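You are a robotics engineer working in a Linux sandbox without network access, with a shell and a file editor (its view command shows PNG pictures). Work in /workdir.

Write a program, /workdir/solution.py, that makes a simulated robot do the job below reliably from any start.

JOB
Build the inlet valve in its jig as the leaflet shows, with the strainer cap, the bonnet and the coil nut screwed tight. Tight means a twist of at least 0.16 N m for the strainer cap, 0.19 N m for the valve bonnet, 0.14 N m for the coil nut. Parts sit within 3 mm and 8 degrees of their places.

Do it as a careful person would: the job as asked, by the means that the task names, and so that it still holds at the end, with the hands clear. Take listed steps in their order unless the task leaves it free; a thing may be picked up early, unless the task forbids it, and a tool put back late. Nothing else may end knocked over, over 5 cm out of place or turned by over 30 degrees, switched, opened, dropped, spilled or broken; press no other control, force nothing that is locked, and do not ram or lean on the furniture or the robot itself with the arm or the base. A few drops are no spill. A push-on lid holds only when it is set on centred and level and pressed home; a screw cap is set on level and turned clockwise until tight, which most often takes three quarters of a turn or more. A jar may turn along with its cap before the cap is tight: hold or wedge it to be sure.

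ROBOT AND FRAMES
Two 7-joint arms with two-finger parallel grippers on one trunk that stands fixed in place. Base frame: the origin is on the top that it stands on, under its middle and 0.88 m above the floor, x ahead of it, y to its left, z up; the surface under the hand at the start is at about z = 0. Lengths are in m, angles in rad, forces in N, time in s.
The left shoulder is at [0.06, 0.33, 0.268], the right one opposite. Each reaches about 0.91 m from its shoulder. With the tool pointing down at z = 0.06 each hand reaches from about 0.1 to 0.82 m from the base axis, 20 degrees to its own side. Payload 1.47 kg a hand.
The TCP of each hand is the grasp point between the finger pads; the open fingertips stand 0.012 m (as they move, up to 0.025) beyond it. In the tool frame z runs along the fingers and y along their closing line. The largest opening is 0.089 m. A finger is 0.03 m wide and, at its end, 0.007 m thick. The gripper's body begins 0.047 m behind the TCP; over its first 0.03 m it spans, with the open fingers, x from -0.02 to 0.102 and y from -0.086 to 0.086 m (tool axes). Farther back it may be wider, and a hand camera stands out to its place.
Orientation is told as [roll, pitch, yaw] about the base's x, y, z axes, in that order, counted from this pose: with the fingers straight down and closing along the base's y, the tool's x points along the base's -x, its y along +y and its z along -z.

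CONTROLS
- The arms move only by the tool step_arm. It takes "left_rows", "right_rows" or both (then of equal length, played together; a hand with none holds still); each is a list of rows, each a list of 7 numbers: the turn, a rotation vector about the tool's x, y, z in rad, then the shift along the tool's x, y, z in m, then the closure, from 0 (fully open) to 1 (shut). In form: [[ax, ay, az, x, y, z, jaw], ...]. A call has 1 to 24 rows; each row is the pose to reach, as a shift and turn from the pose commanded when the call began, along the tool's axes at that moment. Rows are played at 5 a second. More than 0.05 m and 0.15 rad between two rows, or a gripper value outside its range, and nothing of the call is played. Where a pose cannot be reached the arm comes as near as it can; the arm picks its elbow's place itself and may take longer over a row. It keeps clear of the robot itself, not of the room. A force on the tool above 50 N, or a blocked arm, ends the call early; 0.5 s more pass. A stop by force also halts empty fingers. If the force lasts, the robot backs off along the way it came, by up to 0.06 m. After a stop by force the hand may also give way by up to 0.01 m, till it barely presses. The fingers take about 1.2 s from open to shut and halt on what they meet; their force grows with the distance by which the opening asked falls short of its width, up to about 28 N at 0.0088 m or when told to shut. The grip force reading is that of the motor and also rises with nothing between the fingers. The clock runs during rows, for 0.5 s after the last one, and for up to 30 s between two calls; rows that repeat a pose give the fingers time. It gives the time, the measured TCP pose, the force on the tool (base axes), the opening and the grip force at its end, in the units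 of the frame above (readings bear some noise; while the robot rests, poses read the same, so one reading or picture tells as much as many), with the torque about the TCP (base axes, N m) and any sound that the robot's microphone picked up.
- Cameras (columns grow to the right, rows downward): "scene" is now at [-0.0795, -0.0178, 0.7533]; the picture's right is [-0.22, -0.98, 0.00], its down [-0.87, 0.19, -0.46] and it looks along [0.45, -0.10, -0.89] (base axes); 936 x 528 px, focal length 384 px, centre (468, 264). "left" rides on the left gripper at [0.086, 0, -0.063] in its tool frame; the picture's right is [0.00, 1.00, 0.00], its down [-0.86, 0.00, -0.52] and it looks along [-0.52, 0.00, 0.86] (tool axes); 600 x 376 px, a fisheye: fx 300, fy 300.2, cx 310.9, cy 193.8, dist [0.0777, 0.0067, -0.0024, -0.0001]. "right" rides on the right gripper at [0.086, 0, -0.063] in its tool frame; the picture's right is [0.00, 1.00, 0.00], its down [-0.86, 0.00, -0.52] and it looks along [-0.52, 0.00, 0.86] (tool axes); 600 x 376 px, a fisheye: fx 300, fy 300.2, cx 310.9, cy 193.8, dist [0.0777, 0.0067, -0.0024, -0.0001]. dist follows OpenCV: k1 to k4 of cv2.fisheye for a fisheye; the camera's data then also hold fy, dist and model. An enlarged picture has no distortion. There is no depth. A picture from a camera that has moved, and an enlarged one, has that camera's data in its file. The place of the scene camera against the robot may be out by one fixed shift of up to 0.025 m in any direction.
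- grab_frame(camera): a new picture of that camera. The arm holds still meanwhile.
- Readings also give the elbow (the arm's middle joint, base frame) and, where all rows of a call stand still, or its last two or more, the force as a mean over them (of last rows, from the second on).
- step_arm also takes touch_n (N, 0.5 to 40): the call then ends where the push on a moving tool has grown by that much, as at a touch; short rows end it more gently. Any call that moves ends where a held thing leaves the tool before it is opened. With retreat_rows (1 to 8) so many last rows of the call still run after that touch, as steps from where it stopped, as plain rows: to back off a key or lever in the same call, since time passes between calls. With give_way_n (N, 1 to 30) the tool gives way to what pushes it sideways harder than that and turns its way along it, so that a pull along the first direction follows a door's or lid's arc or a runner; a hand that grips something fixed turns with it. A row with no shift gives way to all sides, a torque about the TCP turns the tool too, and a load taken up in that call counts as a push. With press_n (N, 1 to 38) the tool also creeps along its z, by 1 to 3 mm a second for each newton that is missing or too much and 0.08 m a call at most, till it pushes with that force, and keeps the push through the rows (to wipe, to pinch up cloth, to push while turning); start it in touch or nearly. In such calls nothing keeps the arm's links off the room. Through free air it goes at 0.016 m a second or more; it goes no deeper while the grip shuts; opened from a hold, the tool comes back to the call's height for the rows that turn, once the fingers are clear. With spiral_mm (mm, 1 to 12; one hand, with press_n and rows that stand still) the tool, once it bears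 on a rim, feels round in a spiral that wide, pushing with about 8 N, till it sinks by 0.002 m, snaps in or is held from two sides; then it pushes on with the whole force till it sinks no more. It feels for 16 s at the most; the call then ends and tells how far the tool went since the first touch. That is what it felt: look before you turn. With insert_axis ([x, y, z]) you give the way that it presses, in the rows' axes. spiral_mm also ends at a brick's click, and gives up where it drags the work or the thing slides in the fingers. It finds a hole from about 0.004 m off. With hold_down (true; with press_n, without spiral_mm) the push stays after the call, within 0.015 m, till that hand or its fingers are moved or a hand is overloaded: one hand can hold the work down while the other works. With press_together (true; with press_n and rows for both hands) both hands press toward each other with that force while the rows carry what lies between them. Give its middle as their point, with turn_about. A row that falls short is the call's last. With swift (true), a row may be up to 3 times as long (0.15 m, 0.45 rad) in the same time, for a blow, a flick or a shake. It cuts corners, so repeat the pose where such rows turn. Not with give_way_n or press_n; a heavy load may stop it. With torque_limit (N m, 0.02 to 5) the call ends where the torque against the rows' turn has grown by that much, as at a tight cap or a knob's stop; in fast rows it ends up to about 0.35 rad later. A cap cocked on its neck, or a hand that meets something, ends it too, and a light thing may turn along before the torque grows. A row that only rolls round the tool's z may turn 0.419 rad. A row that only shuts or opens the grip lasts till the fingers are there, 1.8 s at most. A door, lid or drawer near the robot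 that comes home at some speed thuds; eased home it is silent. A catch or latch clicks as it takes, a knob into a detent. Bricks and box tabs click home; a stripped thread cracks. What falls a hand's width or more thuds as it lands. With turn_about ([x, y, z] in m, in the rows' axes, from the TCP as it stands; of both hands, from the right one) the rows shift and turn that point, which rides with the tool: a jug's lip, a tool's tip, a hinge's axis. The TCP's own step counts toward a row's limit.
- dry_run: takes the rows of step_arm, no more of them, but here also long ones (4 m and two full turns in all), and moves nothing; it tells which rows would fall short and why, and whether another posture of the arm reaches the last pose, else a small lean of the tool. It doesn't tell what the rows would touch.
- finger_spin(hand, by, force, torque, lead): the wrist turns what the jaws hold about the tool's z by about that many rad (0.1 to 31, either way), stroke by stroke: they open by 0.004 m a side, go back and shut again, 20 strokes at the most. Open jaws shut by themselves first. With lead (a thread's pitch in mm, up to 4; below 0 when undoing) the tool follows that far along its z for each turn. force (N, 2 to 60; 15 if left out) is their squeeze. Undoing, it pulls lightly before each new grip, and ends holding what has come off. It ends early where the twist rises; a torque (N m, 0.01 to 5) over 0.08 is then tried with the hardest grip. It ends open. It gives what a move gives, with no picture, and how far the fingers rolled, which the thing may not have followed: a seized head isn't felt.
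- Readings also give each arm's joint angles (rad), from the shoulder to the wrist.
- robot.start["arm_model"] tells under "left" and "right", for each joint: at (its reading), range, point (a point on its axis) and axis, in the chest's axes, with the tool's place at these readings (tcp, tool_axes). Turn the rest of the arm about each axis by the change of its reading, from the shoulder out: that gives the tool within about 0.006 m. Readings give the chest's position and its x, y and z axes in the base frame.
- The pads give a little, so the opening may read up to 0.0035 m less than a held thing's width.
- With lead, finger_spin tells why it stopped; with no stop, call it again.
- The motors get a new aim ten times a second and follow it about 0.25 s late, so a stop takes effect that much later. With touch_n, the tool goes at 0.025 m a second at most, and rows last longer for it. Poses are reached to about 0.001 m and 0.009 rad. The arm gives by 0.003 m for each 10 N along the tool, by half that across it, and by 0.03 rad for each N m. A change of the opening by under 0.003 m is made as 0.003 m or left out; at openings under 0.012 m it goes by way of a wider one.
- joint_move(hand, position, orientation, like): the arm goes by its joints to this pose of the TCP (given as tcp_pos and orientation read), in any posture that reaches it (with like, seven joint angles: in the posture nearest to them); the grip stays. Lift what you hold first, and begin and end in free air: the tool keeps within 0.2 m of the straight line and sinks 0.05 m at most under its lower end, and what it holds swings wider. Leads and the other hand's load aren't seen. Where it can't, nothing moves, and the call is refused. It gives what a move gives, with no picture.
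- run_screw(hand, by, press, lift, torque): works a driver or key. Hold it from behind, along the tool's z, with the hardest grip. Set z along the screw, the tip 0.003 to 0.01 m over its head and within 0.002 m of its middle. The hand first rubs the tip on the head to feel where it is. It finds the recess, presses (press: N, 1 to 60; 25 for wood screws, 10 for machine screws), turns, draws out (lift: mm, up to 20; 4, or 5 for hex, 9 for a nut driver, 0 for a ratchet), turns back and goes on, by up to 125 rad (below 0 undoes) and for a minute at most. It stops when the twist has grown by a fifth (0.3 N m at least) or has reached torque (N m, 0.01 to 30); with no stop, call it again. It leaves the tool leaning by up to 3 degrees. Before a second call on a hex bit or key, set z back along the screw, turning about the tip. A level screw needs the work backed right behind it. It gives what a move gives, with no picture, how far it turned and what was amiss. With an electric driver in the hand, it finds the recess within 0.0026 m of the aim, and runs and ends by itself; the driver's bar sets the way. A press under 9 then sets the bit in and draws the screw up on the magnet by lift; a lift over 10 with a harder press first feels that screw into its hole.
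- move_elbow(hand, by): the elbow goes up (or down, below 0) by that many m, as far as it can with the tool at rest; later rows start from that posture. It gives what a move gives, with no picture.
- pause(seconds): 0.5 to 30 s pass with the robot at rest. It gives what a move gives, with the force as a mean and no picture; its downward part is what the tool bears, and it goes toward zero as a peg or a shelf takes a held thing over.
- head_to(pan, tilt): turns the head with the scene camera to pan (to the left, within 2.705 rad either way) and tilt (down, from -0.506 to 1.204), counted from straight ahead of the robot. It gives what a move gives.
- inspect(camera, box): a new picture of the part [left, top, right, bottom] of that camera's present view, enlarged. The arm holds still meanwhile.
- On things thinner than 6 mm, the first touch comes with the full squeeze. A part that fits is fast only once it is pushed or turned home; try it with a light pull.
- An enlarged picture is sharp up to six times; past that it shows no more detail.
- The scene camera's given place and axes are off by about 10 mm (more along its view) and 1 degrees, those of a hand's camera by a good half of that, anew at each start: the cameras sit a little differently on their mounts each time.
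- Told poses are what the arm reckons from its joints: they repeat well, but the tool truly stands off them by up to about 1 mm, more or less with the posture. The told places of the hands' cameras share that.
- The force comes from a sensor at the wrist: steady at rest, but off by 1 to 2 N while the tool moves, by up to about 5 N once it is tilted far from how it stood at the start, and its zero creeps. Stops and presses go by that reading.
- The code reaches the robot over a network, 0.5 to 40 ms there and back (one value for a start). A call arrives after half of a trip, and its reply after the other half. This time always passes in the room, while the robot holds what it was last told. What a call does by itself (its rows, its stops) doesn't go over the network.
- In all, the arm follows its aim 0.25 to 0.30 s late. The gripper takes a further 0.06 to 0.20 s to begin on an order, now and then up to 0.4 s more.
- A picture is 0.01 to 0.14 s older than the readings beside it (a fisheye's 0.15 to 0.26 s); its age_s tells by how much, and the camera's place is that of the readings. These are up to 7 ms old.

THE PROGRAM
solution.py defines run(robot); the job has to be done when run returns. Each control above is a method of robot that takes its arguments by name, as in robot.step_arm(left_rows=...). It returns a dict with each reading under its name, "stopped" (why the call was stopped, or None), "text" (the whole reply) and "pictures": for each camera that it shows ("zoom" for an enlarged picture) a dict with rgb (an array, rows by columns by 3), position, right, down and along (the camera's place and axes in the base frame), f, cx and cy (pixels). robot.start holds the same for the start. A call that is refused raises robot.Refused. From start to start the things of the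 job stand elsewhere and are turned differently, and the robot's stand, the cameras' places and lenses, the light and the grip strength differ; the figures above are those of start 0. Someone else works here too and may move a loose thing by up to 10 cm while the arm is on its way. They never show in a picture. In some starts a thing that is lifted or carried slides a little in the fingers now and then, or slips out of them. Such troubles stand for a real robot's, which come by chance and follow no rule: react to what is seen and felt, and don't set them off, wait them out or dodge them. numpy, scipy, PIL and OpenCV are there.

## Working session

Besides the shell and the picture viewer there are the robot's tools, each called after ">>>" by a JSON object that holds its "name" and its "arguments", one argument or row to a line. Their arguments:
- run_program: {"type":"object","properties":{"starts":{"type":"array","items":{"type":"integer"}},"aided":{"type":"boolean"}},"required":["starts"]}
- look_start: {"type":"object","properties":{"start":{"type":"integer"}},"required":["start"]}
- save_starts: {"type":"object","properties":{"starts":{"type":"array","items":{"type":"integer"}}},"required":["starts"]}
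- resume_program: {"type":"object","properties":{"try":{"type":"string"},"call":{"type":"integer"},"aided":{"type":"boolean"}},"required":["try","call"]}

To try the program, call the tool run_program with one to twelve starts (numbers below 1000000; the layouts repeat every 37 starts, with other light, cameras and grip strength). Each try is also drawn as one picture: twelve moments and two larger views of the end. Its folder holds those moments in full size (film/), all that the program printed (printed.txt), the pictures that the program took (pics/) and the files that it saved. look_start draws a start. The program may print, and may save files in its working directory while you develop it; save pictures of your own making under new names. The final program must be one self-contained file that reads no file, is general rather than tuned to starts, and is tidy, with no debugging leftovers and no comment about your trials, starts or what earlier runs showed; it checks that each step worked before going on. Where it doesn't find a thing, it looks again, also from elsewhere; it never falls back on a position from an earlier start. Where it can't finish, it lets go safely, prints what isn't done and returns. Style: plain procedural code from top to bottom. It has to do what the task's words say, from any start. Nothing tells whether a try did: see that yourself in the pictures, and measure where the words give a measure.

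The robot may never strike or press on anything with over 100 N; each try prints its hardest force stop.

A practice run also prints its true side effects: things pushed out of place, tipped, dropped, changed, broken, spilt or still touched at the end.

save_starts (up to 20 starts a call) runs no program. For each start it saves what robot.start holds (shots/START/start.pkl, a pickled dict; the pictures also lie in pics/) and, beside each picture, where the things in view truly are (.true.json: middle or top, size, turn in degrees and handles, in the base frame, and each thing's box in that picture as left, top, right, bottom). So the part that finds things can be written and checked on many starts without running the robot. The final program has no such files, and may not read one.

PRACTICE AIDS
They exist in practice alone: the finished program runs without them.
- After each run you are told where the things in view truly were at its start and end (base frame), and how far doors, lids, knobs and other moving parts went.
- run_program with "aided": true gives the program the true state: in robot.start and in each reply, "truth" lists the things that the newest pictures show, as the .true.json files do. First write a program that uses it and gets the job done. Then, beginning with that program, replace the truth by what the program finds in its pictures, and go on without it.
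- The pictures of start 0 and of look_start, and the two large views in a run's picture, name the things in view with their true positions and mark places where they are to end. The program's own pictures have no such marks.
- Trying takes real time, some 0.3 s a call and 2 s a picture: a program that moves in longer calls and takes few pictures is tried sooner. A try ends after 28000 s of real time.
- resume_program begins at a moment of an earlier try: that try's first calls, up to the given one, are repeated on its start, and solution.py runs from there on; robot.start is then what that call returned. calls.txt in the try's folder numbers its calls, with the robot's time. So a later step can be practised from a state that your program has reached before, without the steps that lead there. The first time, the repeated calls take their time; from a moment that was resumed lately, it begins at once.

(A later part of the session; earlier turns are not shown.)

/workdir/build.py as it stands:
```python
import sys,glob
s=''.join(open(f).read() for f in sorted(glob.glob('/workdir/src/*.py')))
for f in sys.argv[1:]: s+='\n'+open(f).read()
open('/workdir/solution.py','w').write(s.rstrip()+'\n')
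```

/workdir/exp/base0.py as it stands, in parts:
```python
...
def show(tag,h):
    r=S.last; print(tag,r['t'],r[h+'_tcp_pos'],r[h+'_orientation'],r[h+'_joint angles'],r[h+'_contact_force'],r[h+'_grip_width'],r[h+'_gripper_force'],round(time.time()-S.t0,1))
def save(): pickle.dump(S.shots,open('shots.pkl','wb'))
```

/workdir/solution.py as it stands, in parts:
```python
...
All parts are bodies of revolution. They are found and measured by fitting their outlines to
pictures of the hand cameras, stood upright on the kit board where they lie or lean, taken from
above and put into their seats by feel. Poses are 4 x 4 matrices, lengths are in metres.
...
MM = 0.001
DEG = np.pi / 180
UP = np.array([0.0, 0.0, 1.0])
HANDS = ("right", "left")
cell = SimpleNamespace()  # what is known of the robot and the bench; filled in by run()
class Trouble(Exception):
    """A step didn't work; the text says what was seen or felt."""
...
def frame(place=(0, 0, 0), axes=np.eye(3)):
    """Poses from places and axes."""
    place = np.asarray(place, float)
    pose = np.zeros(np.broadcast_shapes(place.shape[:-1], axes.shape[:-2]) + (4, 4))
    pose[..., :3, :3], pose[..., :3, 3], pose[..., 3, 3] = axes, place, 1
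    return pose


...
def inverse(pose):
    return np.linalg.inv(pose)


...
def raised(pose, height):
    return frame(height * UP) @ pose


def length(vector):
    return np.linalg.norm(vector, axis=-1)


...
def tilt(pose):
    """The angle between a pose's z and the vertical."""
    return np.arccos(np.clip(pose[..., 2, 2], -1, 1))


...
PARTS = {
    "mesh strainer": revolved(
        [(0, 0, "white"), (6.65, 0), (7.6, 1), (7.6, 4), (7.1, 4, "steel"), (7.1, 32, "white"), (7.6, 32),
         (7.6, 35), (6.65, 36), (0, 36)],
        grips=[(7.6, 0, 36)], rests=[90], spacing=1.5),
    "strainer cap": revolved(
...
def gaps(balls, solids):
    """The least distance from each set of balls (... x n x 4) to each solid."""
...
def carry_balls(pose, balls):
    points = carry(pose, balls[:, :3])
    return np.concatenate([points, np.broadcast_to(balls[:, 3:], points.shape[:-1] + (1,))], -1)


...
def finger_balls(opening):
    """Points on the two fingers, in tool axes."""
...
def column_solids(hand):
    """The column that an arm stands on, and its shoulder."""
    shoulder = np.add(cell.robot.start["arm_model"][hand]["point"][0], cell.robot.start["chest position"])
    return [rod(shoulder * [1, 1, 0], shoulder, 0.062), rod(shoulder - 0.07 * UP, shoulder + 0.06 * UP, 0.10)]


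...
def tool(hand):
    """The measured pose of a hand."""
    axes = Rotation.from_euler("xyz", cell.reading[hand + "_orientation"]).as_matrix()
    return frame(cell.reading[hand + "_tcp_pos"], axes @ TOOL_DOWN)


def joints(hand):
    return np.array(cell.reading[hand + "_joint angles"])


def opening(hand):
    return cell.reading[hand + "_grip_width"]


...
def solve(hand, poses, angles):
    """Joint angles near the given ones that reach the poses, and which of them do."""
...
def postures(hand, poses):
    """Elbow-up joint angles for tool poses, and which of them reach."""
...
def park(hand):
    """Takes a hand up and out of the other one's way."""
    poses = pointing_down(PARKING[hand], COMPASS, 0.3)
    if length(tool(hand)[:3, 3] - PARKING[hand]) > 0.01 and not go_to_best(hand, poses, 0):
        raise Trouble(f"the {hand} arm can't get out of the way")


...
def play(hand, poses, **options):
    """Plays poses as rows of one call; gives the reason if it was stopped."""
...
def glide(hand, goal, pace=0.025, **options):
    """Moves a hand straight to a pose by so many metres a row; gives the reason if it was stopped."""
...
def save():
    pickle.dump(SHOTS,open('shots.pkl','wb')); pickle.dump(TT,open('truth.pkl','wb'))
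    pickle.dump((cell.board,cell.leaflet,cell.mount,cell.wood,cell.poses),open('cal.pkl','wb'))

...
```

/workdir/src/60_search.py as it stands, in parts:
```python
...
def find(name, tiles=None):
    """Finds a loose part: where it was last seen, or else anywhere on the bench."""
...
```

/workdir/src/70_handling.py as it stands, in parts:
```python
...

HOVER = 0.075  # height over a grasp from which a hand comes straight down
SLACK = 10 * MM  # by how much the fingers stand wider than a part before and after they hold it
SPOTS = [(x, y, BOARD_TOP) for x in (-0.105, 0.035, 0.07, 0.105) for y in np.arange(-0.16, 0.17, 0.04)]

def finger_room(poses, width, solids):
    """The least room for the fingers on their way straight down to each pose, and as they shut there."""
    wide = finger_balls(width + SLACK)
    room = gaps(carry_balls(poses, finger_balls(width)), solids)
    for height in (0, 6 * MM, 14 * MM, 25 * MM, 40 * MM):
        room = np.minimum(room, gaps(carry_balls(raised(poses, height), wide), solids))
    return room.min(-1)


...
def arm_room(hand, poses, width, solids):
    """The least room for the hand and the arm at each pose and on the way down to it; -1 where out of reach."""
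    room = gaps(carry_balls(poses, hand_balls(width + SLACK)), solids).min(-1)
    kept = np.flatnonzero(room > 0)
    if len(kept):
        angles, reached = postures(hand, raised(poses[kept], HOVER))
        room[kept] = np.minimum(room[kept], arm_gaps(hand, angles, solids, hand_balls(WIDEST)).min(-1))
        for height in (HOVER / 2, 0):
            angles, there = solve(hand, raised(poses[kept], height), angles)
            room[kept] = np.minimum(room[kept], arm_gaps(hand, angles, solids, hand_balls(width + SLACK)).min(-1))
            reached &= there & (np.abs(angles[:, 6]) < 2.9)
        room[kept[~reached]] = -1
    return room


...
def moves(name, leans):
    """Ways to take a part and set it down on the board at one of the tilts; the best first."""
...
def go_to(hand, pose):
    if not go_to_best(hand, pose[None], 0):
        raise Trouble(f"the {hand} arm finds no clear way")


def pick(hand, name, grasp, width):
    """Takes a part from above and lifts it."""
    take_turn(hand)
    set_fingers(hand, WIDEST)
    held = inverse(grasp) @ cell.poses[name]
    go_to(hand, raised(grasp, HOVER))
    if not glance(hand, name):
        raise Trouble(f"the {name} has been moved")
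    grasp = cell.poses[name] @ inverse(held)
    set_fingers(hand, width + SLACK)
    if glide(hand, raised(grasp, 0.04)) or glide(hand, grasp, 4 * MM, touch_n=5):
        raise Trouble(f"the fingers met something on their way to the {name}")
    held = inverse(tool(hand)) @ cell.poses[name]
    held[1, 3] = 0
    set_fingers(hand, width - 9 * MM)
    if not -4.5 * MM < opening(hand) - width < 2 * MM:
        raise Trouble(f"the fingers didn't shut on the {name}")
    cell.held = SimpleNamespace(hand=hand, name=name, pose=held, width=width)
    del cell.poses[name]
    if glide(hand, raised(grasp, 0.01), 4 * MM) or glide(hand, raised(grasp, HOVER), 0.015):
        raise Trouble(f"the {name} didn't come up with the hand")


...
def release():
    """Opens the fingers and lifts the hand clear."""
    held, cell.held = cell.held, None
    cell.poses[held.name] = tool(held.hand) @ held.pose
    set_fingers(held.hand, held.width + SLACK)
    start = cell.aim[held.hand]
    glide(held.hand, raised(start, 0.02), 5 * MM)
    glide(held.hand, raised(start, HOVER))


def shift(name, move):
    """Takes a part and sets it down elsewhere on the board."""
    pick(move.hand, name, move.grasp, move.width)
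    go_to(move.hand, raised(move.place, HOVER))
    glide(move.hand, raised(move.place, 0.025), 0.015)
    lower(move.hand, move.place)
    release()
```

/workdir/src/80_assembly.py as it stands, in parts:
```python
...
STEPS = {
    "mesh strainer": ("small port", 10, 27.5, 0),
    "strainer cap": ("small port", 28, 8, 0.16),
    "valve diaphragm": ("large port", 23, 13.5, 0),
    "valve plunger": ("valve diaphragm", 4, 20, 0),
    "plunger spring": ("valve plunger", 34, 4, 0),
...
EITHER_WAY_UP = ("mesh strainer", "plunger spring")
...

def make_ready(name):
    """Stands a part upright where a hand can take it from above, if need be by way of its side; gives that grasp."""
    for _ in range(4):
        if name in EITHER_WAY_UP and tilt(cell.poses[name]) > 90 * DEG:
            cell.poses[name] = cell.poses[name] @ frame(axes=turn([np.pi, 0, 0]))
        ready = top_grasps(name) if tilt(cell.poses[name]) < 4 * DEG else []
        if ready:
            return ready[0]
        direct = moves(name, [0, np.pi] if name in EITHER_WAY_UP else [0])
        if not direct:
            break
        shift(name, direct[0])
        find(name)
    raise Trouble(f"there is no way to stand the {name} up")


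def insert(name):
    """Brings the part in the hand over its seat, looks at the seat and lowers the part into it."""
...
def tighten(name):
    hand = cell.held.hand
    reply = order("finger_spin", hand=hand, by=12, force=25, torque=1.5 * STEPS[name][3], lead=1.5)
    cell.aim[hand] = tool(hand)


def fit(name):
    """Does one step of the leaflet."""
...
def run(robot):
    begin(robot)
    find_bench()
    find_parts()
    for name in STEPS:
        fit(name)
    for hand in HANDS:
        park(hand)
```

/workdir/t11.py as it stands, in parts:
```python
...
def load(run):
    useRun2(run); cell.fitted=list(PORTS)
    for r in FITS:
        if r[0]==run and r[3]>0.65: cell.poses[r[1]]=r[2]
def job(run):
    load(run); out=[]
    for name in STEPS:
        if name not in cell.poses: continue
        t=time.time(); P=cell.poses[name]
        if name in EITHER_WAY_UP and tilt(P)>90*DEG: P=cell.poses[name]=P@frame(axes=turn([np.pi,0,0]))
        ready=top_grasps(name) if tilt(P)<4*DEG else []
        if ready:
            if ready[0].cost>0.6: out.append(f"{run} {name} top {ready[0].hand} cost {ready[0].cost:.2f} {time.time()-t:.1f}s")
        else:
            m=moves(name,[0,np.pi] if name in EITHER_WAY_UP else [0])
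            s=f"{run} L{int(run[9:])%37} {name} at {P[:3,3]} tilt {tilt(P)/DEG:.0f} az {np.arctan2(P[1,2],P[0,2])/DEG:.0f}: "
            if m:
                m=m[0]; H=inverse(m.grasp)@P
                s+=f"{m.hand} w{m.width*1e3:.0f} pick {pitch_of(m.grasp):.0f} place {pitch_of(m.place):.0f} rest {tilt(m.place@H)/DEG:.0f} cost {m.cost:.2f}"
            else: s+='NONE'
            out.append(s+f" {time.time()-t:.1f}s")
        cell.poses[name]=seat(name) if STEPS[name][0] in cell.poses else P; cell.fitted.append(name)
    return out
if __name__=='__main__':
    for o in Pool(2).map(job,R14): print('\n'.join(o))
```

```bash
cd /workdir; python3 - <<'E'
p='src/70_handling.py'; s=open(p).read()
s=s.replace('''def finger_room(poses, width, solids):
    """The least room for the fingers on their way straight down to each pose, and as they shut there."""
    wide = finger_balls(width + SLACK)
    room = gaps(carry_balls(poses, finger_balls(width)), solids)
    for height in (0, 6 * MM, 14 * MM, 25 * MM, 40 * MM):
        room = np.minimum(room, gaps(carry_balls(raised(poses, height), wide), solids))
''','''def above(poses, height):
    """Tool poses on the way up from the given ones: straight up at first, then somewhat towards the wrist."""
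    way = UP - poses[..., :3, 2]
    return frame(way * [1, 1, 0] / way[..., 2:] * max(height - STRAIGHT_UP, 0) + height * UP) @ poses


def finger_room(poses, width, solids):
    """The least room for the fingers on their way down to each pose, and as they shut there."""
    wide = finger_balls(width + SLACK)
    room = gaps(carry_balls(poses, finger_balls(width)), solids)
    for height in (0, 6 * MM, 14 * MM, 25 * MM, 40 * MM):
        room = np.minimum(room, gaps(carry_balls(above(poses, height), wide), solids))
''')
s=s.replace('''HOVER = 0.075  # height over a grasp from which a hand comes straight down
''','''HOVER = 0.075  # height over a grasp from which a hand comes down
STRAIGHT_UP = 15 * MM  # the part of that way which is vertical
''')
s=s.replace("postures(hand, raised(poses[kept], HOVER))","postures(hand, above(poses[kept], HOVER))")
s=s.replace("solve(hand, raised(poses[kept], height), angles)","solve(hand, above(poses[kept], height), angles)")
s=s.replace("go_to(hand, raised(grasp, HOVER))","go_to(hand, above(grasp, HOVER))")
s=s.replace("if glide(hand, raised(grasp, 0.04)) or glide(hand, grasp, 4 * MM, touch_n=5):","if glide(hand, above(grasp, STRAIGHT_UP), 5 * MM, touch_n=5) or glide(hand, grasp, 3 * MM, touch_n=5):")
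s=s.replace("if glide(hand, raised(grasp, 0.01), 4 * MM) or glide(hand, raised(grasp, HOVER), 0.015):","if rise(hand):")
s=s.replace('''    start = cell.aim[held.hand]
    glide(held.hand, raised(start, 0.02), 5 * MM)
    glide(held.hand, raised(start, HOVER))
''','''    rise(held.hand)
''')
s=s.replace('''def pick(hand''','''def rise(hand):
    """Takes a hand up from where it holds or held a part; gives the reason if it was stopped."""
    heights = (4 * MM, 9 * MM, STRAIGHT_UP, 0.025, 0.04, 0.055, HOVER, HOVER)
    return play(hand, np.array([above(cell.aim[hand], height) for height in heights]))


def pick(hand''')
s=s.replace('''    go_to(move.hand, raised(move.place, HOVER))
    glide(move.hand, raised(move.place, 0.025), 0.015)
''','''    go_to(move.hand, above(move.place, HOVER))
    glide(move.hand, above(move.place, STRAIGHT_UP), 5 * MM, touch_n=5)
''')
open(p,'w').write(s)

p='src/80_assembly.py'; s=open(p).read()
s=s.replace('''def make_ready(name):''','''def next_move(name):
    """The best move that stands a part up, or else one that lays it where it can be stood up from."""
    upright, pose = [0, np.pi] if name in EITHER_WAY_UP else [0], cell.poses[name]
    options = [(move.cost, move) for move in moves(name, upright)[:1]]
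    if not options or options[0][0] > 2.2:
        tried = []
        for move in moves(name, PARTS[name].rests[:1]):
            lying = move.place @ inverse(move.grasp) @ pose
            if len(tried) < 10 and all(lying[:3, 2] @ other[:3, 2] < 0.8 or length(lying[:3, 3] - other[:3, 3]) > 0.15
                                       for other in tried):
                tried.append(lying)
                cell.poses[name] = lying
                options += [(move.cost + 0.3 + onward.cost, move) for onward in moves(name, upright)[:1]]
        cell.poses[name] = pose
    if not options:
        raise Trouble(f"there is no room to stand the {name} up")
    return min(options, key=lambda option: option[0])[1]


def make_ready(name):''')
s=s.replace('''        direct = moves(name, [0, np.pi] if name in EITHER_WAY_UP else [0])
        if not direct:
            break
        shift(name, direct[0])
        find(name)
    raise Trouble(f"there is no way to stand the {name} up")''','''        shift(name, next_move(name))
        find(name)
    raise Trouble(f"the {name} doesn't stay upright")''')
open(p,'w').write(s)
E
cat > exp/lib.py <<'E'
import pickle, time, base64, zlib, traceback
SHOTS=[]; TT={}; TAG=['']; CK={}
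np.set_printoptions(suppress=True,linewidth=170,precision=4)
def say(*a): print(f"[{cell.reading['t']:6.1f}]",*a,flush=True)
def desc(P): return f"({P[0,3]*1e3:.1f},{P[1,3]*1e3:.1f},{P[2,3]*1e3:.1f}) tilt {tilt(P)/DEG:.1f} az {np.arctan2(P[1,2],P[0,2])/DEG:.0f}"
def pitch_of(T): return np.arctan2(T[2,0],-T[2,2])/DEG
_photo=photograph
def photograph(hand,target,radius):
    s=_photo(hand,target,radius)
    SHOTS.append(SimpleNamespace(**{**vars(s),'rgb':cv2.imencode('.jpg',s.rgb,[1,97,cv2.IMWRITE_JPEG_SAMPLING_FACTOR,cv2.IMWRITE_JPEG_SAMPLING_FACTOR_444])[1],'views':{},'tag':TAG[0],'target':np.array(target),'width':opening(hand),
        't':cell.reading['t'],'held':cell.held and SimpleNamespace(**vars(cell.held)),'poses':dict(cell.poses),'fitted':list(cell.fitted),'truth':dict(TT)}))
    return s
_order=order
def order(control,**k):
    r=_order(control,**k)
    tr=r.get('truth') or []
    for t in (tr['things'] if isinstance(tr,dict) else tr): TT[t['name']]=t
    odd=[x for x in r if x not in KEYS]
    h=cell.hand
    if r.get('stopped') or odd or control=='finger_spin' or 'press_n' in k:
        say('   ',control,{a:b for a,b in k.items() if 'rows' not in a and a not in('like','position','orientation','hand')},'->',r.get('stopped'),{x:r[x] for x in odd},'z %.1f'%(tool(h)[2,3]*1e3),'F',r.get(h+'_contact_force'),'T',r.get(h+'_wrist_torque'),'w %.1f'%(opening(h)*1e3))
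    return r
KEYS={'stopped','text','t','chest position','chest axes','head pan, tilt','pictures','arm_model','truth'}|{h+'_'+k for h in HANDS for k in('tcp_pos','orientation','contact_force','wrist_torque','grip_width','gripper_force','joint angles','elbow')}
def wrap(fn,before=None,after=None):
    f=globals()[fn]
    def g(*a,**k):
        if before: before(*a,**k)
        r=f(*a,**k)
        if after: after(r,*a,**k)
        return r
    globals()[fn]=g
def checkpoint(name):
    st={k:v for k,v in vars(cell).items() if k!='robot'}
    st['reading']={k:v for k,v in cell.reading.items() if k not in('pictures','text')}
    s=cell.robot.start
    start={'arm_model':s['arm_model'],'chest position':s['chest position'],'pictures':{h:{**s['pictures'][h],'rgb':np.zeros(s['pictures'][h]['rgb'].shape[:2]+(0,))} for h in HANDS}}
    CK[name+'@%.1f'%cell.reading['t']]=pickle.dumps((st,start))
def save():
    pickle.dump(SHOTS,open('shots.pkl','wb')); pickle.dump(TT,open('truth.pkl','wb')); pickle.dump(CK,open('ck.pkl','wb'))
    pickle.dump((cell.board,cell.leaflet,cell.mount,cell.wood,cell.poses),open('cal.pkl','wb'))
def tagged(t): TAG[0]=t
def err(name):
    if name in TT and name in cell.poses: return 'truth '+str(np.array(TT[name]['centre'])*1e3)+' tilt '+str(TT[name]['tilt'])
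    return ''
wrap('find_bench',lambda: tagged('bench'))
wrap('survey',lambda s: (tagged('tile'),say('survey',s)))
wrap('measure',lambda n,p: tagged('m:'+n),lambda r,n,p: say('measure',n,desc(cell.poses[n]) if r else ('NOT at',p),err(n)))
wrap('fit',lambda n: (checkpoint(n),say('=====',n)))
wrap('pick',lambda h,n,g,w: (tagged('p:'+n),say('pick',h,n,'pitch %.0f w %.1f'%(pitch_of(g),w*1e3))),lambda r,h,n,g,w: say('  picked w %.1f grip %.1f'%(opening(h)*1e3,cell.reading[h+'_gripper_force']),'held',cell.held.pose[:3,3]*1e3,'F',cell.reading[h+'_contact_force']))
wrap('shift',lambda n,m: say('shift',n,'place pitch %.0f cost %.2f'%(pitch_of(m.place),m.cost),'to',desc(m.place@inverse(m.grasp)@cell.poses[n])))
wrap('insert',lambda n: (checkpoint('insert '+n),tagged('i:'+n)))
wrap('lower',None,lambda r,*a,**k: say('  lowered, above goal by %.1f'%(r*1e3)))
wrap('tighten',lambda n: checkpoint('tighten '+n))
_sight=sight
def sight(name,shot,reach):
    P=cell.poses[name]; r=_sight(name,shot,reach)
    say('  sight',name,r,'moved',(cell.poses[name]-P)[:3,3]*1e3,err(name)); return r
class Proxy:
    def __init__(s,robot,start): s._r=robot; s.start={**robot.start,**start}
    def __getattr__(s,k): return getattr(s._r,k)
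def restore(robot):
    st,start=pickle.loads(zlib.decompress(base64.b64decode(RESUME[1])))
    vars(cell).update(st); cell.robot=Proxy(robot,start)
RESUME=None
_run=run
def run(robot):
    t0=time.time()
    try:
        if RESUME: restore(robot); resumed(RESUME[0])
        else: _run(robot)
    except Exception: traceback.print_exc(file=__import__('sys').stdout)
    finally:
        save(); print('real',round(time.time()-t0),'robot',cell.reading['t'])
def resumed(key):
    name=key.split('@')[0]; names=list(STEPS)
    if name not in STEPS:
        what,name=name.split(' ',1)
        if what=='insert': insert(name)
        if STEPS[name][3]: tighten(name)
        release(); cell.fitted.append(name); first=names.index(name)+1
    else: first=names.index(name)
    for name in names[first:]: fit(name)
    for hand in HANDS: park(hand)
E
cat > resume.py <<'E'
"""python3 resume.py RUN 'key prefix' [extra files]: builds solution.py that resumes there; prints the call number."""
import sys,pickle,zlib,base64,subprocess
run,key=sys.argv[1:3]
CK=pickle.load(open(f'/workdir/runs/{run}/ck.pkl','rb'))
ks=[k for k in CK if k.startswith(key)]
if not ks: print(list(CK)); sys.exit()
k=ks[0]; t=float(k.split('@')[1])
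calls=[l.split() for l in open(f'/workdir/runs/{run}/calls.txt')]
c=[l for l in calls if len(l)>2 and abs(float(l[1])-t)<0.16]
subprocess.run(['python3','/workdir/build.py','exp/lib.py',*sys.argv[3:]])
open('/workdir/solution.py','a').write(f"\nRESUME=({k!r},{base64.b64encode(zlib.compress(CK[k]))!r})\n")
print(k,c)
E
python3 - <<'E'
p='/workdir/t11.py'; s=open(p).read()
a=s.index("            m=moves(name"); b=s.index("            out.append(s+")
s=s[:a]+'''            s=f"{run} L{int(run[9:])%37} {name} at {P[:3,3]} tilt {tilt(P)/DEG:.0f} az {np.arctan2(P[1,2],P[0,2])/DEG:.0f}: "
            for _ in range(3):
                P=cell.poses[name]
                try: m=next_move(name)
                except Trouble: s+='NONE'; break
                H=inverse(m.grasp)@P; Q=cell.poses[name]=m.place@H
                s+=f"| {m.hand} w{m.width*1e3:.0f} pick {pitch_of(m.grasp):.0f} place {pitch_of(m.place):.0f} rest {tilt(Q)/DEG:.0f} cost {m.cost:.2f} "
                if abs(tilt(Q)-np.pi/2)>1: break
'''+s[b:]
open(p,'w').write(s)
E
python3 build.py exp/lib.py; time OMP_NUM_THREADS=1 python3 t11.py | grep -v "tilt 0 "
```

```text
014_start77 valve diaphragm top left cost 0.68 0.1s
014_start77 L3 valve bonnet at [ 0.4023 -0.1875  0.0291] tilt 113 az -20: | right w18 pick 0 place -0 rest 113 cost 0.26 | right w18 pick 65 place -48 rest 0 cost 1.27  41.0s
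014_start77 L3 coil nut at [ 0.1491 -0.1134  0.0106] tilt 32 az -179: | right w28 pick -35 place -3 rest 0 cost 0.82  2.9s
014_start81 L7 mesh strainer at [0.41   0.1477 0.0076] tilt 90 az -122: NONE 0.2s
014_start81 L7 valve bonnet at [ 0.4055 -0.3301  0.0291] tilt 113 az -175: NONE 4.3s
014_start82 L8 valve bonnet at [ 0.1658 -0.0803  0.0291] tilt 113 az -93: | right w50 pick 0 place 0 rest 113 cost 0.25 | right w18 pick 65 place -48 rest 0 cost 1.33  59.1s
014_start82 L8 solenoid coil at [ 0.4592 -0.1877  0.0243] tilt 22 az -0: | right w42 pick 10 place -12 rest 0 cost 0.31  4.1s
014_start84 valve plunger top left cost 1.13 0.1s
014_start84 L10 valve bonnet at [ 0.3784 -0.2663  0.0291] tilt 113 az -133: | right w50 pick 0 place -0 rest 113 cost 0.19 | right w18 pick -40 place 73 rest 0 cost 1.12  47.4s
014_start84 L10 solenoid coil at [ 0.1436 -0.1171  0.0247] tilt 25 az 180: | right w42 pick 10 place 35 rest 0 cost 0.69  3.6s
014_start88 L14 valve diaphragm at [0.1483 0.099  0.0166] tilt 32 az 180: | left w18 pick -15 place 17 rest 0 cost 0.84  2.7s
014_start88 L14 valve bonnet at [0.3046 0.0832 0.0291] tilt 113 az 169: | left w18 pick -30 place 76 rest 7 cost 2.17  3.5s
014_start90 L16 valve bonnet at [ 0.4793 -0.1588  0.0171] tilt 113 az 117: | right w18 pick 60 place -46 rest 7 cost 1.67  3.6s
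014_start90 L16 solenoid coil at [ 0.224  -0.4538  0.021 ] tilt 90 az -101: | right w42 pick 45 place 45 rest 90 cost 1.17 | right w42 pick -10 place 70 rest 10 cost 1.70  38.2s
014_start91 L17 strainer cap at [ 0.1313 -0.1359  0.0158] tilt 90 az 179: | right w32 pick -35 place 55 rest 0 cost 1.15  1.7s
014_start91 valve plunger top left cost 1.01 0.1s
014_start91 L17 valve bonnet at [ 0.4117 -0.1637  0.0291] tilt 113 az 27: | right w18 pick -30 place 76 rest 7 cost 2.16  4.1s
014_start97 L23 mesh strainer at [0.4162 0.1412 0.0076] tilt 90 az 90: | right w15 pick 35 place 35 rest 90 cost 2.03 | right w15 pick -25 place 65 rest 180 cost 1.24  29.6s
014_start97 L23 strainer cap at [ 0.1327 -0.0979  0.0158] tilt 90 az -174: | right w32 pick -20 place 59 rest 11 cost 1.25  1.2s
014_start97 L23 plunger spring at [ 0.2186 -0.3691  0.0059] tilt 90 az -78: NONE 0.2s
014_start97 L23 valve bonnet at [0.4024 0.0245 0.0291] tilt 113 az -56: | right w18 pick -40 place 73 rest 0 cost 1.08  3.5s
014_start98 L24 strainer cap at [0.1796 0.1333 0.018 ] tilt 29 az 90: | right w32 pick -15 place -34 rest 11 cost 0.97  3.4s
014_start98 L24 valve bonnet at [ 0.3336 -0.3298  0.0291] tilt 113 az 100: | right w18 pick -25 place 81 rest 7 cost 1.51  3.7s
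014_start99 L25 valve plunger at [0.2116 0.1418 0.0065] tilt 90 az 89: | right w13 pick -15 place -15 rest 90 cost 1.24 | right w13 pick 60 place -30 rest 0 cost 1.57  18.5s
014_start99 L25 valve bonnet at [ 0.1882 -0.3353  0.0291] tilt 113 az 4: | right w50 pick -25 place -25 rest 113 cost 0.92 | right w18 pick 60 place -46 rest 7 cost 1.39  44.2s
014_start105 L31 plunger spring at [ 0.2498 -0.3722  0.0059] tilt 90 az 89: | left w12 pick 25 place 25 rest 90 cost 1.92 | left w12 pick 65 place -18 rest 7 cost 3.37  15.5s
014_start105 L31 valve bonnet at [ 0.1958 -0.0463  0.0291] tilt 113 az 40: | right w50 pick 0 place 0 rest 113 cost 0.42 | right w18 pick -40 place 73 rest 0 cost 0.99  48.9s
014_start109 L35 plunger spring at [ 0.3123 -0.3877  0.0059] tilt 90 az 92: NONE 0.1s
014_start109 L35 valve bonnet at [ 0.4345 -0.1664  0.0229] tilt 96 az 167: | right w18 pick -20 place 76 rest 0 cost 1.05  2.9s
real	4m16.405s
user	6m29.868s
sys	0m37.074s
```

>>> {"name": "run_program", "arguments": {
  "starts": [70,50,42],
  "aided": true
}}

```text
start 70: the program ran to its end; ended at 303 s after 200 calls; force stops 0; side effects: none; picture: runs/017_start70/film.png
truly, at the start (base frame, m): mesh strainer middle [0.322, -0.046, 0.03], turned -166.0 degrees; valve diaphragm middle [0.327, -0.3, 0.022], turned -1.0 degrees; valve plunger middle [0.328, -0.175, 0.033], turned -47.0 degrees; plunger spring middle [0.172, 0.119, 0.02], turned -126.0 degrees; solenoid coil middle [0.378, -0.237, 0.03], turned 85.0 degrees; strainer cap middle [0.186, -0.191, 0.024], turned 39.0 degrees; valve bonnet middle [0.398, -0.17, 0.029], turned -148.0 degrees; coil nut middle [0.331, 0.012, 0.019], turned 31.0 degrees; power switch middle [0.314, -0.445, 0.246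], turned to 0.0 degrees (shut 0.0, open 70.0); humidity dial middle [0.315, -0.485, 0.348], turned to 0.0 degrees (shut 0.0, open 270.0); blower switch middle [0.314, -0.525, 0.246], turned to 0.0 degrees (shut 0.0, open 70.0); water valve lever middle [0.206, -0.475, 0.065], turned to 0.0 degrees (shut 0.0, open 90.0); valve leaflet middle [0.615, -0.147, 0.133], turned -92.0 degrees; inlet valve body middle [0.265, -0.119, 0.03], turned -90.0 degrees; valve kit board middle [0.3, -0.12, 0.015], turned -90.0 degrees; humidifier door middle [0.268, -0.789, 0.297], turned to 0.1 degrees (shut 0.0, open 112.0)
truly, at the end (base frame, m): mesh strainer middle [0.265, -0.079, 0.04], turned -166.0 degrees; valve diaphragm middle [0.327, -0.3, 0.022], turned -1.0 degrees; valve plunger middle [0.328, -0.175, 0.033], turned -47.0 degrees; plunger spring middle [0.172, 0.119, 0.02], turned -126.0 degrees; solenoid coil middle [0.378, -0.237, 0.03], turned 85.0 degrees; strainer cap middle [0.204, -0.261, 0.024], turned 36.0 degrees; valve bonnet middle [0.397, -0.168, 0.029], turned -167.0 degrees; coil nut middle [0.331, 0.012, 0.019], turned 31.0 degrees; inlet valve body middle [0.265, -0.119, 0.03], turned -90.0 degrees; valve kit board middle [0.3, -0.12, 0.015], turned -90.0 degrees; water valve lever middle [0.206, -0.475, 0.065], turned to 0.0 degrees (shut 0.0, open 90.0); humidity dial middle [0.315, -0.485, 0.348], turned to 0.0 degrees (shut 0.0, open 270.0); power switch middle [0.314, -0.445, 0.246], turned to 0.0 degrees (shut 0.0, open 70.0); blower switch middle [0.314, -0.525, 0.246], turned to 0.0 degrees (shut 0.0, open 70.0); valve leaflet middle [0.615, -0.147, 0.133], turned -92.0 degrees
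truly, parts that move: power switch turns from 0 (shut) to 70 (open) degrees: 0 at the start, 0 to 0 on the way, 0 at the end; humidity dial turns from 0 (shut) to 270 (open) degrees: 0 at the start, 0 to 0 on the way, 0 at the end; blower switch turns from 0 (shut) to 70 (open) degrees: 0 at the start, 0 to 0 on the way, 0 at the end; water valve lever turns from 0 (shut) to 90 (open) degrees: 0 at the start, 0 to 0 on the way, 0 at the end; humidifier door turns from 0 (shut) to 112 (open) degrees: 0.1 at the start, 0.1 to 0.1 on the way, 0.1 at the end
right_mean force': [-0.09, 0.31, 0.16]} z 105.9 F [-0.1, 0.3, 0.3] T [-0.05, -0.04, 0.02] w 25.3
[ 282.4]     inspect {'camera': 'right', 'box': [233, 114, 390, 272]} -> None {'3.67 times; it has an f, cx and cy of its own': ''} z 105.9 F None T None w 25.3
[ 282.4] measure strainer cap (185.8,-191.7,24.0) tilt 0.0 az -90 truth [ 186. -191.   24.] tilt 0
[ 282.4] pick left strainer cap pitch 0 w 32.0
[ 288.2]     step_arm {} -> None {'left_mean force': [0.24, -0.34, 0.05], 'right_mean force': [-0.09, 0.19, 0.67], "left joints allow a turn about the tool's z of": [4.538, -4.712]} z 399.7 F [0.4, -0.3, 0.1] T [0.05, 0.06, 0.02] w 88.7
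[ 293.4]     pause {'seconds': 0.5} -> None {'left_mean force': [0.09, -0.44, 0.06], 'right_mean force': [-0.03, 0.11, 0.62]} z 120.6 F [0.2, -0.5, 0.1] T [0.08, 0.04, 0.0] w 88.7
[ 293.4]     inspect {'camera': 'left', 'box': [232, 95, 386, 249]} -> None {'3.72 times; it has an f, cx and cy of its own': ''} z 120.6 F None T None w 88.7
[ 293.4]   sight strainer cap True moved [ 0.4671  0.5601 -0.    ] truth [ 186. -191.   24.] tilt 0
[ 296.1]     step_arm {} -> None {'left_mean force': [0.18, -0.48, 0.09], 'right_mean force': [-0.04, 0.07, 0.62], "left joints allow a turn about the tool's z of": [5.236, -1.571]} z 120.4 F [0.3, -0.4, 0.2] T [0.06, 0.05, 0.0] w 41.6
[ 299.4]     step_arm {'touch_n': 5} -> None {"left joints allow a turn about the tool's z of": [5.236, -1.92]} z 59.5 F [0.3, -0.4, 0.3] T [0.07, 0.05, 0.0] w 41.6
[ 301.4]     step_arm {'touch_n': 5} -> None {"left joints allow a turn about the tool's z of": [5.236, -1.92]} z 44.7 F [0.1, -0.6, 0.2] T [0.1, 0.03, 0.0] w 41.6
[ 302.9]     step_arm {} -> None {'left_mean force': [0.11, -0.54, 0.29], 'right_mean force': [-0.02, 0.09, 0.54], "left joints allow a turn about the tool's z of": [5.236, -1.92]} z 44.7 F [0.1, -0.5, 0.2] T [0.08, 0.02, 0.0] w 22.4
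Traceback (most recent call last):
  File "solution.py", line 1518, in run
    else: _run(robot)
          ~~~~^^^^^^^
  File "solution.py", line 1445, in run
    fit(name)
    ~~~^^^^^^
  File "solution.py", line 1476, in g
    r=f(*a,**k)
  File "solution.py", line 1412, in fit
    pick(move.hand, name, move.grasp, move.width)
    ~~~~^^^^^^^^^^^^^^^^^^^^^^^^^^^^^^^^^^^^^^^^^
  File "solution.py", line 1476, in g
    r=f(*a,**k)
  File "solution.py", line 1279, in pick
    raise Trouble(f"the fingers didn't shut on the {name}")
<run_path>.Trouble: the fingers didn't shut on the strainer cap
real 315 robot 302.9

start 50: the program ran to its end; ended at 388 s after 224 calls; force stops 0; side effects: iv seal is still touched; picture: runs/017_start50/film.png
truly, at the start (base frame, m): mesh strainer middle [0.424, -0.134, 0.03], turned 45.0 degrees; valve diaphragm middle [0.282, 0.08, 0.022], turned -90.0 degrees; valve plunger middle [0.275, -0.294, 0.033], turned 119.0 degrees; plunger spring middle [0.411, -0.075, 0.02], turned 93.0 degrees; solenoid coil middle [0.19, -0.308, 0.03], turned -43.0 degrees; strainer cap middle [0.301, 0.019, 0.024], turned 174.0 degrees; valve bonnet middle [0.42, -0.261, 0.029], turned -77.0 degrees; coil nut middle [0.36, -0.061, 0.019], turned 160.0 degrees; power switch middle [0.314, -0.445, 0.246], turned to 0.0 degrees (shut 0.0, open 70.0); humidity dial middle [0.315, -0.485, 0.348], turned to 0.0 degrees (shut 0.0, open 270.0); blower switch middle [0.314, -0.525, 0.246], turned to 0.0 degrees (shut 0.0, open 70.0); valve leaflet middle [0.614, -0.136, 0.133], turned -85.0 degrees; water valve lever middle [0.206, -0.475, 0.065], turned to 0.0 degrees (shut 0.0, open 90.0); valve kit board middle [0.3, -0.12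, 0.015], turned -90.0 degrees; inlet valve body middle [0.265, -0.119, 0.03], turned -90.0 degrees; water panel carton middle [0.323, 0.338, 0.082], turned -90.0 degrees
truly, at the end (base frame, m): mesh strainer middle [0.265, -0.08, 0.04], turned 67.0 degrees; valve diaphragm middle [0.282, 0.08, 0.022], turned -90.0 degrees; valve plunger middle [0.275, -0.294, 0.033], turned 119.0 degrees; plunger spring middle [0.411, -0.075, 0.02], turned 93.0 degrees; solenoid coil middle [0.19, -0.308, 0.03], turned -43.0 degrees; strainer cap middle [0.265, -0.08, 0.055], turned -153.0 degrees; valve bonnet middle [0.417, -0.262, 0.029], turned -96.0 degrees; coil nut middle [0.36, -0.061, 0.019], turned 160.0 degrees; valve kit board middle [0.3, -0.12, 0.015], turned -90.0 degrees; inlet valve body middle [0.265, -0.119, 0.03], turned -90.0 degrees; water panel carton middle [0.323, 0.338, 0.082], turned -90.0 degrees; new pad frame middle [0.392, 0.421, 0.029], turned -92.0 degrees; valve leaflet middle [0.614, -0.136, 0.133], turned -85.0 degrees
truly, parts that move: power switch turns from 0 (shut) to 70 (open) degrees: 0 at the start, 0 to 0 on the way, 0 at the end; humidity dial turns from 0 (shut) to 270 (open) degrees: 0 at the start, 0 to 0 on the way, 0 at the end; blower switch turns from 0 (shut) to 70 (open) degrees: 0 at the start, 0 to 0 on the way, 0 at the end; water valve lever turns from 0 (shut) to 90 (open) degrees: 0 at the start, 0 to 0 on the way, 0 at the end; humidifier door turns from 0 (shut) to 112 (open) degrees: 0.1 at the start, 0.1 to 0.1 on the way, 0.1 at the end
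 0.76]} z 109.5 F [-0.3, -0.1, 0.7] T [0.01, -0.05, 0.0] w 42.0
[ 371.5]     inspect {'camera': 'right', 'box': [235, 117, 388, 270]} -> None {'3.79 times; it has an f, cx and cy of its own': ''} z 109.5 F None T None w 42.0
[ 371.5] measure valve diaphragm (282.3,79.5,22.0) tilt 0.0 az -90 truth [282.  80.  22.] tilt 0
[ 371.5] pick right valve diaphragm pitch 0 w 18.4
[ 374.0]     step_arm {} -> None {'left_mean force': [-0.14, 0.17, -0.18], 'right_mean force': [-0.42, -0.04, 0.77], "right joints allow a turn about the tool's z of": [3.665, -2.618]} z 109.6 F [-0.5, 0.2, 0.7] T [-0.03, -0.08, 0.0] w 88.7
[ 378.4]     pause {'seconds': 0.5} -> None {'left_mean force': [-0.14, 0.25, -0.26], 'right_mean force': [-0.48, 0.34, 0.64]} z 125.9 F [-0.5, 0.2, 0.5] T [-0.03, -0.08, 0.0] w 88.7
[ 378.4]     inspect {'camera': 'right', 'box': [236, 101, 379, 244]} -> None {'4.03 times; it has an f, cx and cy of its own': ''} z 125.9 F None T None w 88.7
[ 378.4]   sight valve diaphragm True moved [-0.1786 -0.0354  0.    ] truth [282.  80.  22.] tilt 0
[ 380.4]     step_arm {} -> None {'left_mean force': [-0.12, 0.24, -0.27], 'right_mean force': [-0.43, 0.37, 0.62], "right joints allow a turn about the tool's z of": [1.222, -4.887]} z 125.8 F [-0.4, 0.3, 0.5] T [-0.04, -0.05, 0.0] w 28.7
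[ 383.8]     step_arm {'touch_n': 5} -> None {"right joints allow a turn about the tool's z of": [1.222, -5.585]} z 66.1 F [-0.2, 0.0, 0.6] T [-0.02, -0.03, 0.01] w 28.7
[ 385.8]     step_arm {'touch_n': 5} -> None {"right joints allow a turn about the tool's z of": [1.92, -5.585]} z 50.8 F [-0.4, 0.1, 0.9] T [-0.03, -0.06, 0.01] w 28.7
[ 387.9]     step_arm {} -> None {'left_mean force': [-0.05, 0.25, -0.29], 'right_mean force': [-0.5, 0.15, 1.05], "right joints allow a turn about the tool's z of": [1.92, -5.585]} z 50.9 F [-0.5, -0.2, 1.3] T [-0.01, -0.05, 0.01] w 13.9
Traceback (most recent call last):
  File "solution.py", line 1518, in run
    else: _run(robot)
          ~~~~^^^^^^^
  File "solution.py", line 1445, in run
    fit(name)
    ~~~^^^^^^
  File "solution.py", line 1476, in g
    r=f(*a,**k)
  File "solution.py", line 1412, in fit
    pick(move.hand, name, move.grasp, move.width)
    ~~~~^^^^^^^^^^^^^^^^^^^^^^^^^^^^^^^^^^^^^^^^^
  File "solution.py", line 1476, in g
    r=f(*a,**k)
  File "solution.py", line 1279, in pick
    raise Trouble(f"the fingers didn't shut on the {name}")
<run_path>.Trouble: the fingers didn't shut on the valve diaphragm
real 406 robot 387.9

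start 42: the program ran to its end; ended at 400 s after 225 calls; force stops 0; side effects: iv seal is still touched; picture: runs/017_start42/film.png
truly, at the start (base frame, m): mesh strainer middle [0.318, -0.2, 0.03], turned 105.0 degrees; valve diaphragm middle [0.426, -0.164, 0.022], turned 32.0 degrees; valve plunger middle [0.173, -0.233, 0.033], turned 14.0 degrees; plunger spring middle [0.433, -0.084, 0.02], turned -136.0 degrees; solenoid coil middle [0.344, -0.344, 0.03], turned 139.0 degrees; strainer cap middle [0.308, 0.01, 0.024], turned 126.0 degrees; valve bonnet middle [0.209, -0.087, 0.029], turned 62.0 degrees; coil nut middle [0.42, -0.244, 0.019], turned 20.0 degrees; humidity dial middle [0.315, -0.485, 0.348], turned to 0.0 degrees (shut 0.0, open 270.0); power switch middle [0.314, -0.445, 0.246], turned to 0.0 degrees (shut 0.0, open 70.0); blower switch middle [0.314, -0.525, 0.246], turned to 0.0 degrees (shut 0.0, open 70.0); valve leaflet middle [0.593, -0.06, 0.133], turned -84.0 degrees; water valve lever middle [0.206, -0.475, 0.065], turned to 0.0 degrees (shut 0.0, open 90.0); inlet valve body middle [0.265, -0.119, 0.03], turned -90.0 degrees; valve kit board middle [0.3, -0.12, 0.015], turned -90.0 degrees; humidifier door middle [0.268, -0.789, 0.297], turned to 0.1 degrees (shut 0.0, open 112.0)
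truly, at the end (base frame, m): mesh strainer middle [0.265, -0.081, 0.04], turned 129.0 degrees; valve diaphragm middle [0.426, -0.164, 0.022], turned 31.0 degrees; valve plunger middle [0.173, -0.233, 0.033], turned 14.0 degrees; plunger spring middle [0.433, -0.084, 0.02], turned -136.0 degrees; solenoid coil middle [0.344, -0.344, 0.03], turned 139.0 degrees; strainer cap middle [0.264, -0.08, 0.055], turned -179.0 degrees; valve bonnet middle [0.207, -0.085, 0.029], turned 81.0 degrees; coil nut middle [0.42, -0.244, 0.019], turned 20.0 degrees; valve kit board middle [0.3, -0.12, 0.015], turned -90.0 degrees; inlet valve body middle [0.264, -0.119, 0.03], turned -90.0 degrees; valve leaflet middle [0.593, -0.06, 0.133], turned -84.0 degrees; water panel carton middle [0.323, 0.338, 0.082], turned -90.0 degrees; power switch middle [0.314, -0.445, 0.246], turned to 0.0 degrees (shut 0.0, open 70.0); new pad frame middle [0.392, 0.421, 0.029], turned -92.0 degrees; water valve lever middle [0.206, -0.475, 0.065], turned to 0.0 degrees (shut 0.0, open 90.0); blower switch middle [0.314, -0.525, 0.246], turned to 0.0 degrees (shut 0.0, open 70.0)
truly, parts that move: humidity dial turns from 0 (shut) to 270 (open) degrees: 0 at the start, 0 to 0 on the way, 0 at the end; power switch turns from 0 (shut) to 70 (open) degrees: 0 at the start, 0 to 0 on the way, 0 at the end; blower switch turns from 0 (shut) to 70 (open) degrees: 0 at the start, 0 to 0 on the way, 0 at the end; water valve lever turns from 0 (shut) to 90 (open) degrees: 0 at the start, 0 to 0 on the way, 0 at the end; humidifier door turns from 0 (shut) to 112 (open) degrees: 0.1 at the start, 0.1 to 0.1 on the way, 0.1 at the end
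F [-0.3, 0.0, 0.4] T [-0.01, -0.05, -0.02] w 42.5
[ 385.1]     inspect {'camera': 'right', 'box': [235, 117, 388, 270]} -> None {'3.79 times; it has an f, cx and cy of its own': ''} z 107.6 F None T None w 42.5
[ 385.1] measure valve diaphragm (426.1,-164.1,22.0) tilt 0.0 az -90 truth [ 426. -164.   22.] tilt 0
[ 385.1] pick right valve diaphragm pitch 0 w 18.4
[ 388.4]     step_arm {} -> None {'left_mean force': [-1.07, -0.34, 0.22], 'right_mean force': [-0.29, 0.07, 0.38], "right joints allow a turn about the tool's z of": [2.618, -3.491]} z 107.5 F [-0.3, 0.0, 0.2] T [-0.01, -0.05, -0.02] w 88.4
[ 391.1]     pause {'seconds': 0.5} -> None {'left_mean force': [-1.05, -0.37, 0.25], 'right_mean force': [-0.21, 0.11, 0.2]} z 125.6 F [-0.1, 0.1, 0.2] T [-0.02, -0.03, -0.02] w 88.4
[ 391.1]     inspect {'camera': 'right', 'box': [238, 109, 379, 249]} -> None {'4.11 times; it has an f, cx and cy of its own': ''} z 125.6 F None T None w 88.4
[ 391.1]   sight valve diaphragm True moved [ 0.0612 -0.1458  0.    ] truth [ 426. -164.   22.] tilt 0
[ 393.1]     step_arm {} -> None {'left_mean force': [-1.06, -0.39, 0.24], 'right_mean force': [-0.21, 0.12, 0.21], "right joints allow a turn about the tool's z of": [1.745, -4.189]} z 125.6 F [-0.1, 0.0, 0.2] T [-0.01, -0.02, -0.01] w 28.4
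[ 396.4]     step_arm {'touch_n': 5} -> None {"right joints allow a turn about the tool's z of": [1.745, -4.189]} z 65.9 F [-0.2, 0.1, 0.3] T [-0.02, -0.04, -0.01] w 28.4
[ 398.4]     step_arm {'touch_n': 5} -> None {"right joints allow a turn about the tool's z of": [1.92, -4.363]} z 50.6 F [-0.4, -0.1, 0.4] T [0.0, -0.07, -0.01] w 28.4
[ 400.1]     step_arm {} -> None {'left_mean force': [-0.99, -0.42, 0.24], 'right_mean force': [-0.29, 0.12, 0.88], "right joints allow a turn about the tool's z of": [1.92, -4.363]} z 50.9 F [-0.1, 0.3, 1.3] T [-0.03, -0.05, -0.01] w 12.4
Traceback (most recent call last):
  File "solution.py", line 1518, in run
    else: _run(robot)
          ~~~~^^^^^^^
  File "solution.py", line 1445, in run
    fit(name)
    ~~~^^^^^^
  File "solution.py", line 1476, in g
    r=f(*a,**k)
  File "solution.py", line 1412, in fit
    pick(move.hand, name, move.grasp, move.width)
    ~~~~^^^^^^^^^^^^^^^^^^^^^^^^^^^^^^^^^^^^^^^^^
  File "solution.py", line 1476, in g
    r=f(*a,**k)
  File "solution.py", line 1279, in pick
    raise Trouble(f"the fingers didn't shut on the {name}")
<run_path>.Trouble: the fingers didn't shut on the valve diaphragm
real 417 robot 400.1
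```

```bash
cd /workdir; for r in 017_start50; do grep -v -E "inspect|pause|joint_move" runs/$r/printed.txt | sed -E "s/'(left|right)_mean force': \[[^]]*\],? ?//g; s/\"(left|right) joints allow[^]]*\]//g" | grep -v -E "step_arm .* -> None \{\} " | cut -c1-420 | head -60; done; grep finger_spin runs/017_start42/printed.txt | cut -c1-600
```

```text
[  64.5] survey 0
[ 104.9] measure coil nut (360.0,-61.6,19.0) tilt 0.0 az -90 truth [360. -61.  19.] tilt 0
[ 121.6] measure valve diaphragm (282.2,79.4,22.0) tilt 0.0 az -90 truth [282.  80.  22.] tilt 0
[ 144.2] measure valve bonnet (419.4,-261.7,29.1) tilt 113.0 az -77 truth [ 420. -261.   29.] tilt 113
[ 169.1] measure solenoid coil (186.5,-311.4,30.1) tilt 0.2 az 90 truth [ 190. -308.   30.] tilt 0
[ 183.8] measure strainer cap (301.2,18.6,24.0) tilt 0.0 az -90 truth [301.  19.  24.] tilt 0
[ 199.4] measure mesh strainer (423.8,-134.5,30.0) tilt 0.0 az -90 truth [ 424. -134.   30.] tilt 0
[ 218.7] measure valve plunger (274.6,-294.2,33.0) tilt 0.0 az -90 truth [ 275. -294.   33.] tilt 0
[ 233.6] measure plunger spring (410.8,-75.5,20.0) tilt 0.0 az -90 truth [411. -75.  20.] tilt 0
[ 233.6] ===== mesh strainer
[ 245.1] measure mesh strainer (423.7,-134.4,30.0) tilt 0.0 az -90 truth [ 424. -134.   30.] tilt 0
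[ 245.1] pick right mesh strainer pitch 0 w 15.2
[ 249.5]   sight mesh strainer True moved [ 0.1287  0.223  -0.    ] truth [ 424. -134.   30.] tilt 0
[ 260.9]   picked w 15.1 grip 21.2 held [-0.2467  0.     34.7006] F [-0.3, 0.2, 0.4]
[ 264.0]   sight small port True moved [ 0.0966 -0.0915 -0.    ] 
[ 273.9]     step_arm {'touch_n': 3} -> stopped in row 10 (right hand): the force on the tool changed by as much as was asked; the commanded pose now lies on the row's line, as far along as the tool got {, 'stopped in row 10 (right hand)': "the force on the tool changed by as much as was asked; the commanded pose now lies on the row's line, as far along as the tool got"} z 74.7 F [-0.3, 0.3, 1.3] T [-0.06, -0.04, 0.0
[ 273.9]   lowered, above goal by 0.0
[ 277.6] ===== strainer cap
[ 287.6] measure strainer cap (301.0,18.6,24.0) tilt 0.0 az -90 truth [301.  19.  24.] tilt 0
[ 287.6] pick right strainer cap pitch 0 w 32.0
[ 292.3]   sight strainer cap True moved [ 0.2193  0.2136 -0.    ] truth [301.  19.  24.] tilt 0
[ 303.6]   picked w 31.6 grip 27.6 held [-0.3485  0.     20.5007] F [0.0, 0.4, -0.2]
[ 306.1]   sight small port True moved [ 0.4625  0.3023 -0.    ] 
[ 313.0]     step_arm {'touch_n': 3} -> stopped in row 3 (right hand): the force on the tool changed by as much as was asked; the commanded pose now lies on the row's line, as far along as the tool got {, 'stopped in row 3 (right hand)': "the force on the tool changed by as much as was asked; the commanded pose now lies on the row's line, as far along as the tool got"} z 79.0 F [-0.9, -0.1, 0.2] T [-0.07, -0.09, -0.0
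[ 313.0]   lowered, above goal by 6.5
[ 356.8]     finger_spin {'by': 12, 'force': 25, 'torque': 0.24, 'lead': 1.5} -> None {'fingers rolled': 12.008, 'strokes': 5} z 75.7 F [-0.6, -0.1, 0.5] T [0.01, -0.09, 0.0] w 47.9
[ 360.3] ===== valve diaphragm
[ 371.5] measure valve diaphragm (282.3,79.5,22.0) tilt 0.0 az -90 truth [282.  80.  22.] tilt 0
[ 371.5] pick right valve diaphragm pitch 0 w 18.4
[ 378.4]   sight valve diaphragm True moved [-0.1786 -0.0354  0.    ] truth [282.  80.  22.] tilt 0
Traceback (most recent call last):
  File "solution.py", line 1518, in run
    else: _run(robot)
          ~~~~^^^^^^^
  File "solution.py", line 1445, in run
    fit(name)
    ~~~^^^^^^
  File "solution.py", line 1476, in g
    r=f(*a,**k)
  File "solution.py", line 1412, in fit
    pick(move.hand, name, move.grasp, move.width)
    ~~~~^^^^^^^^^^^^^^^^^^^^^^^^^^^^^^^^^^^^^^^^^
  File "solution.py", line 1476, in g
    r=f(*a,**k)
  File "solution.py", line 1279, in pick
    raise Trouble(f"the fingers didn't shut on the {name}")
<run_path>.Trouble: the fingers didn't shut on the valve diaphragm
real 406 robot 387.9
[ 365.7]     finger_spin {'by': 12, 'force': 25, 'torque': 0.24, 'lead': 1.5} -> None {'left_mean force': [-1.05, -0.27, 0.18], 'right_mean force': [-0.16, 0.06, 0.18], 'fingers rolled': 12.008, 'strokes': 5} z 75.6 F [-0.2, 0.1, 0.3] T [-0.03, -0.04, -0.01] w 48.4
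```

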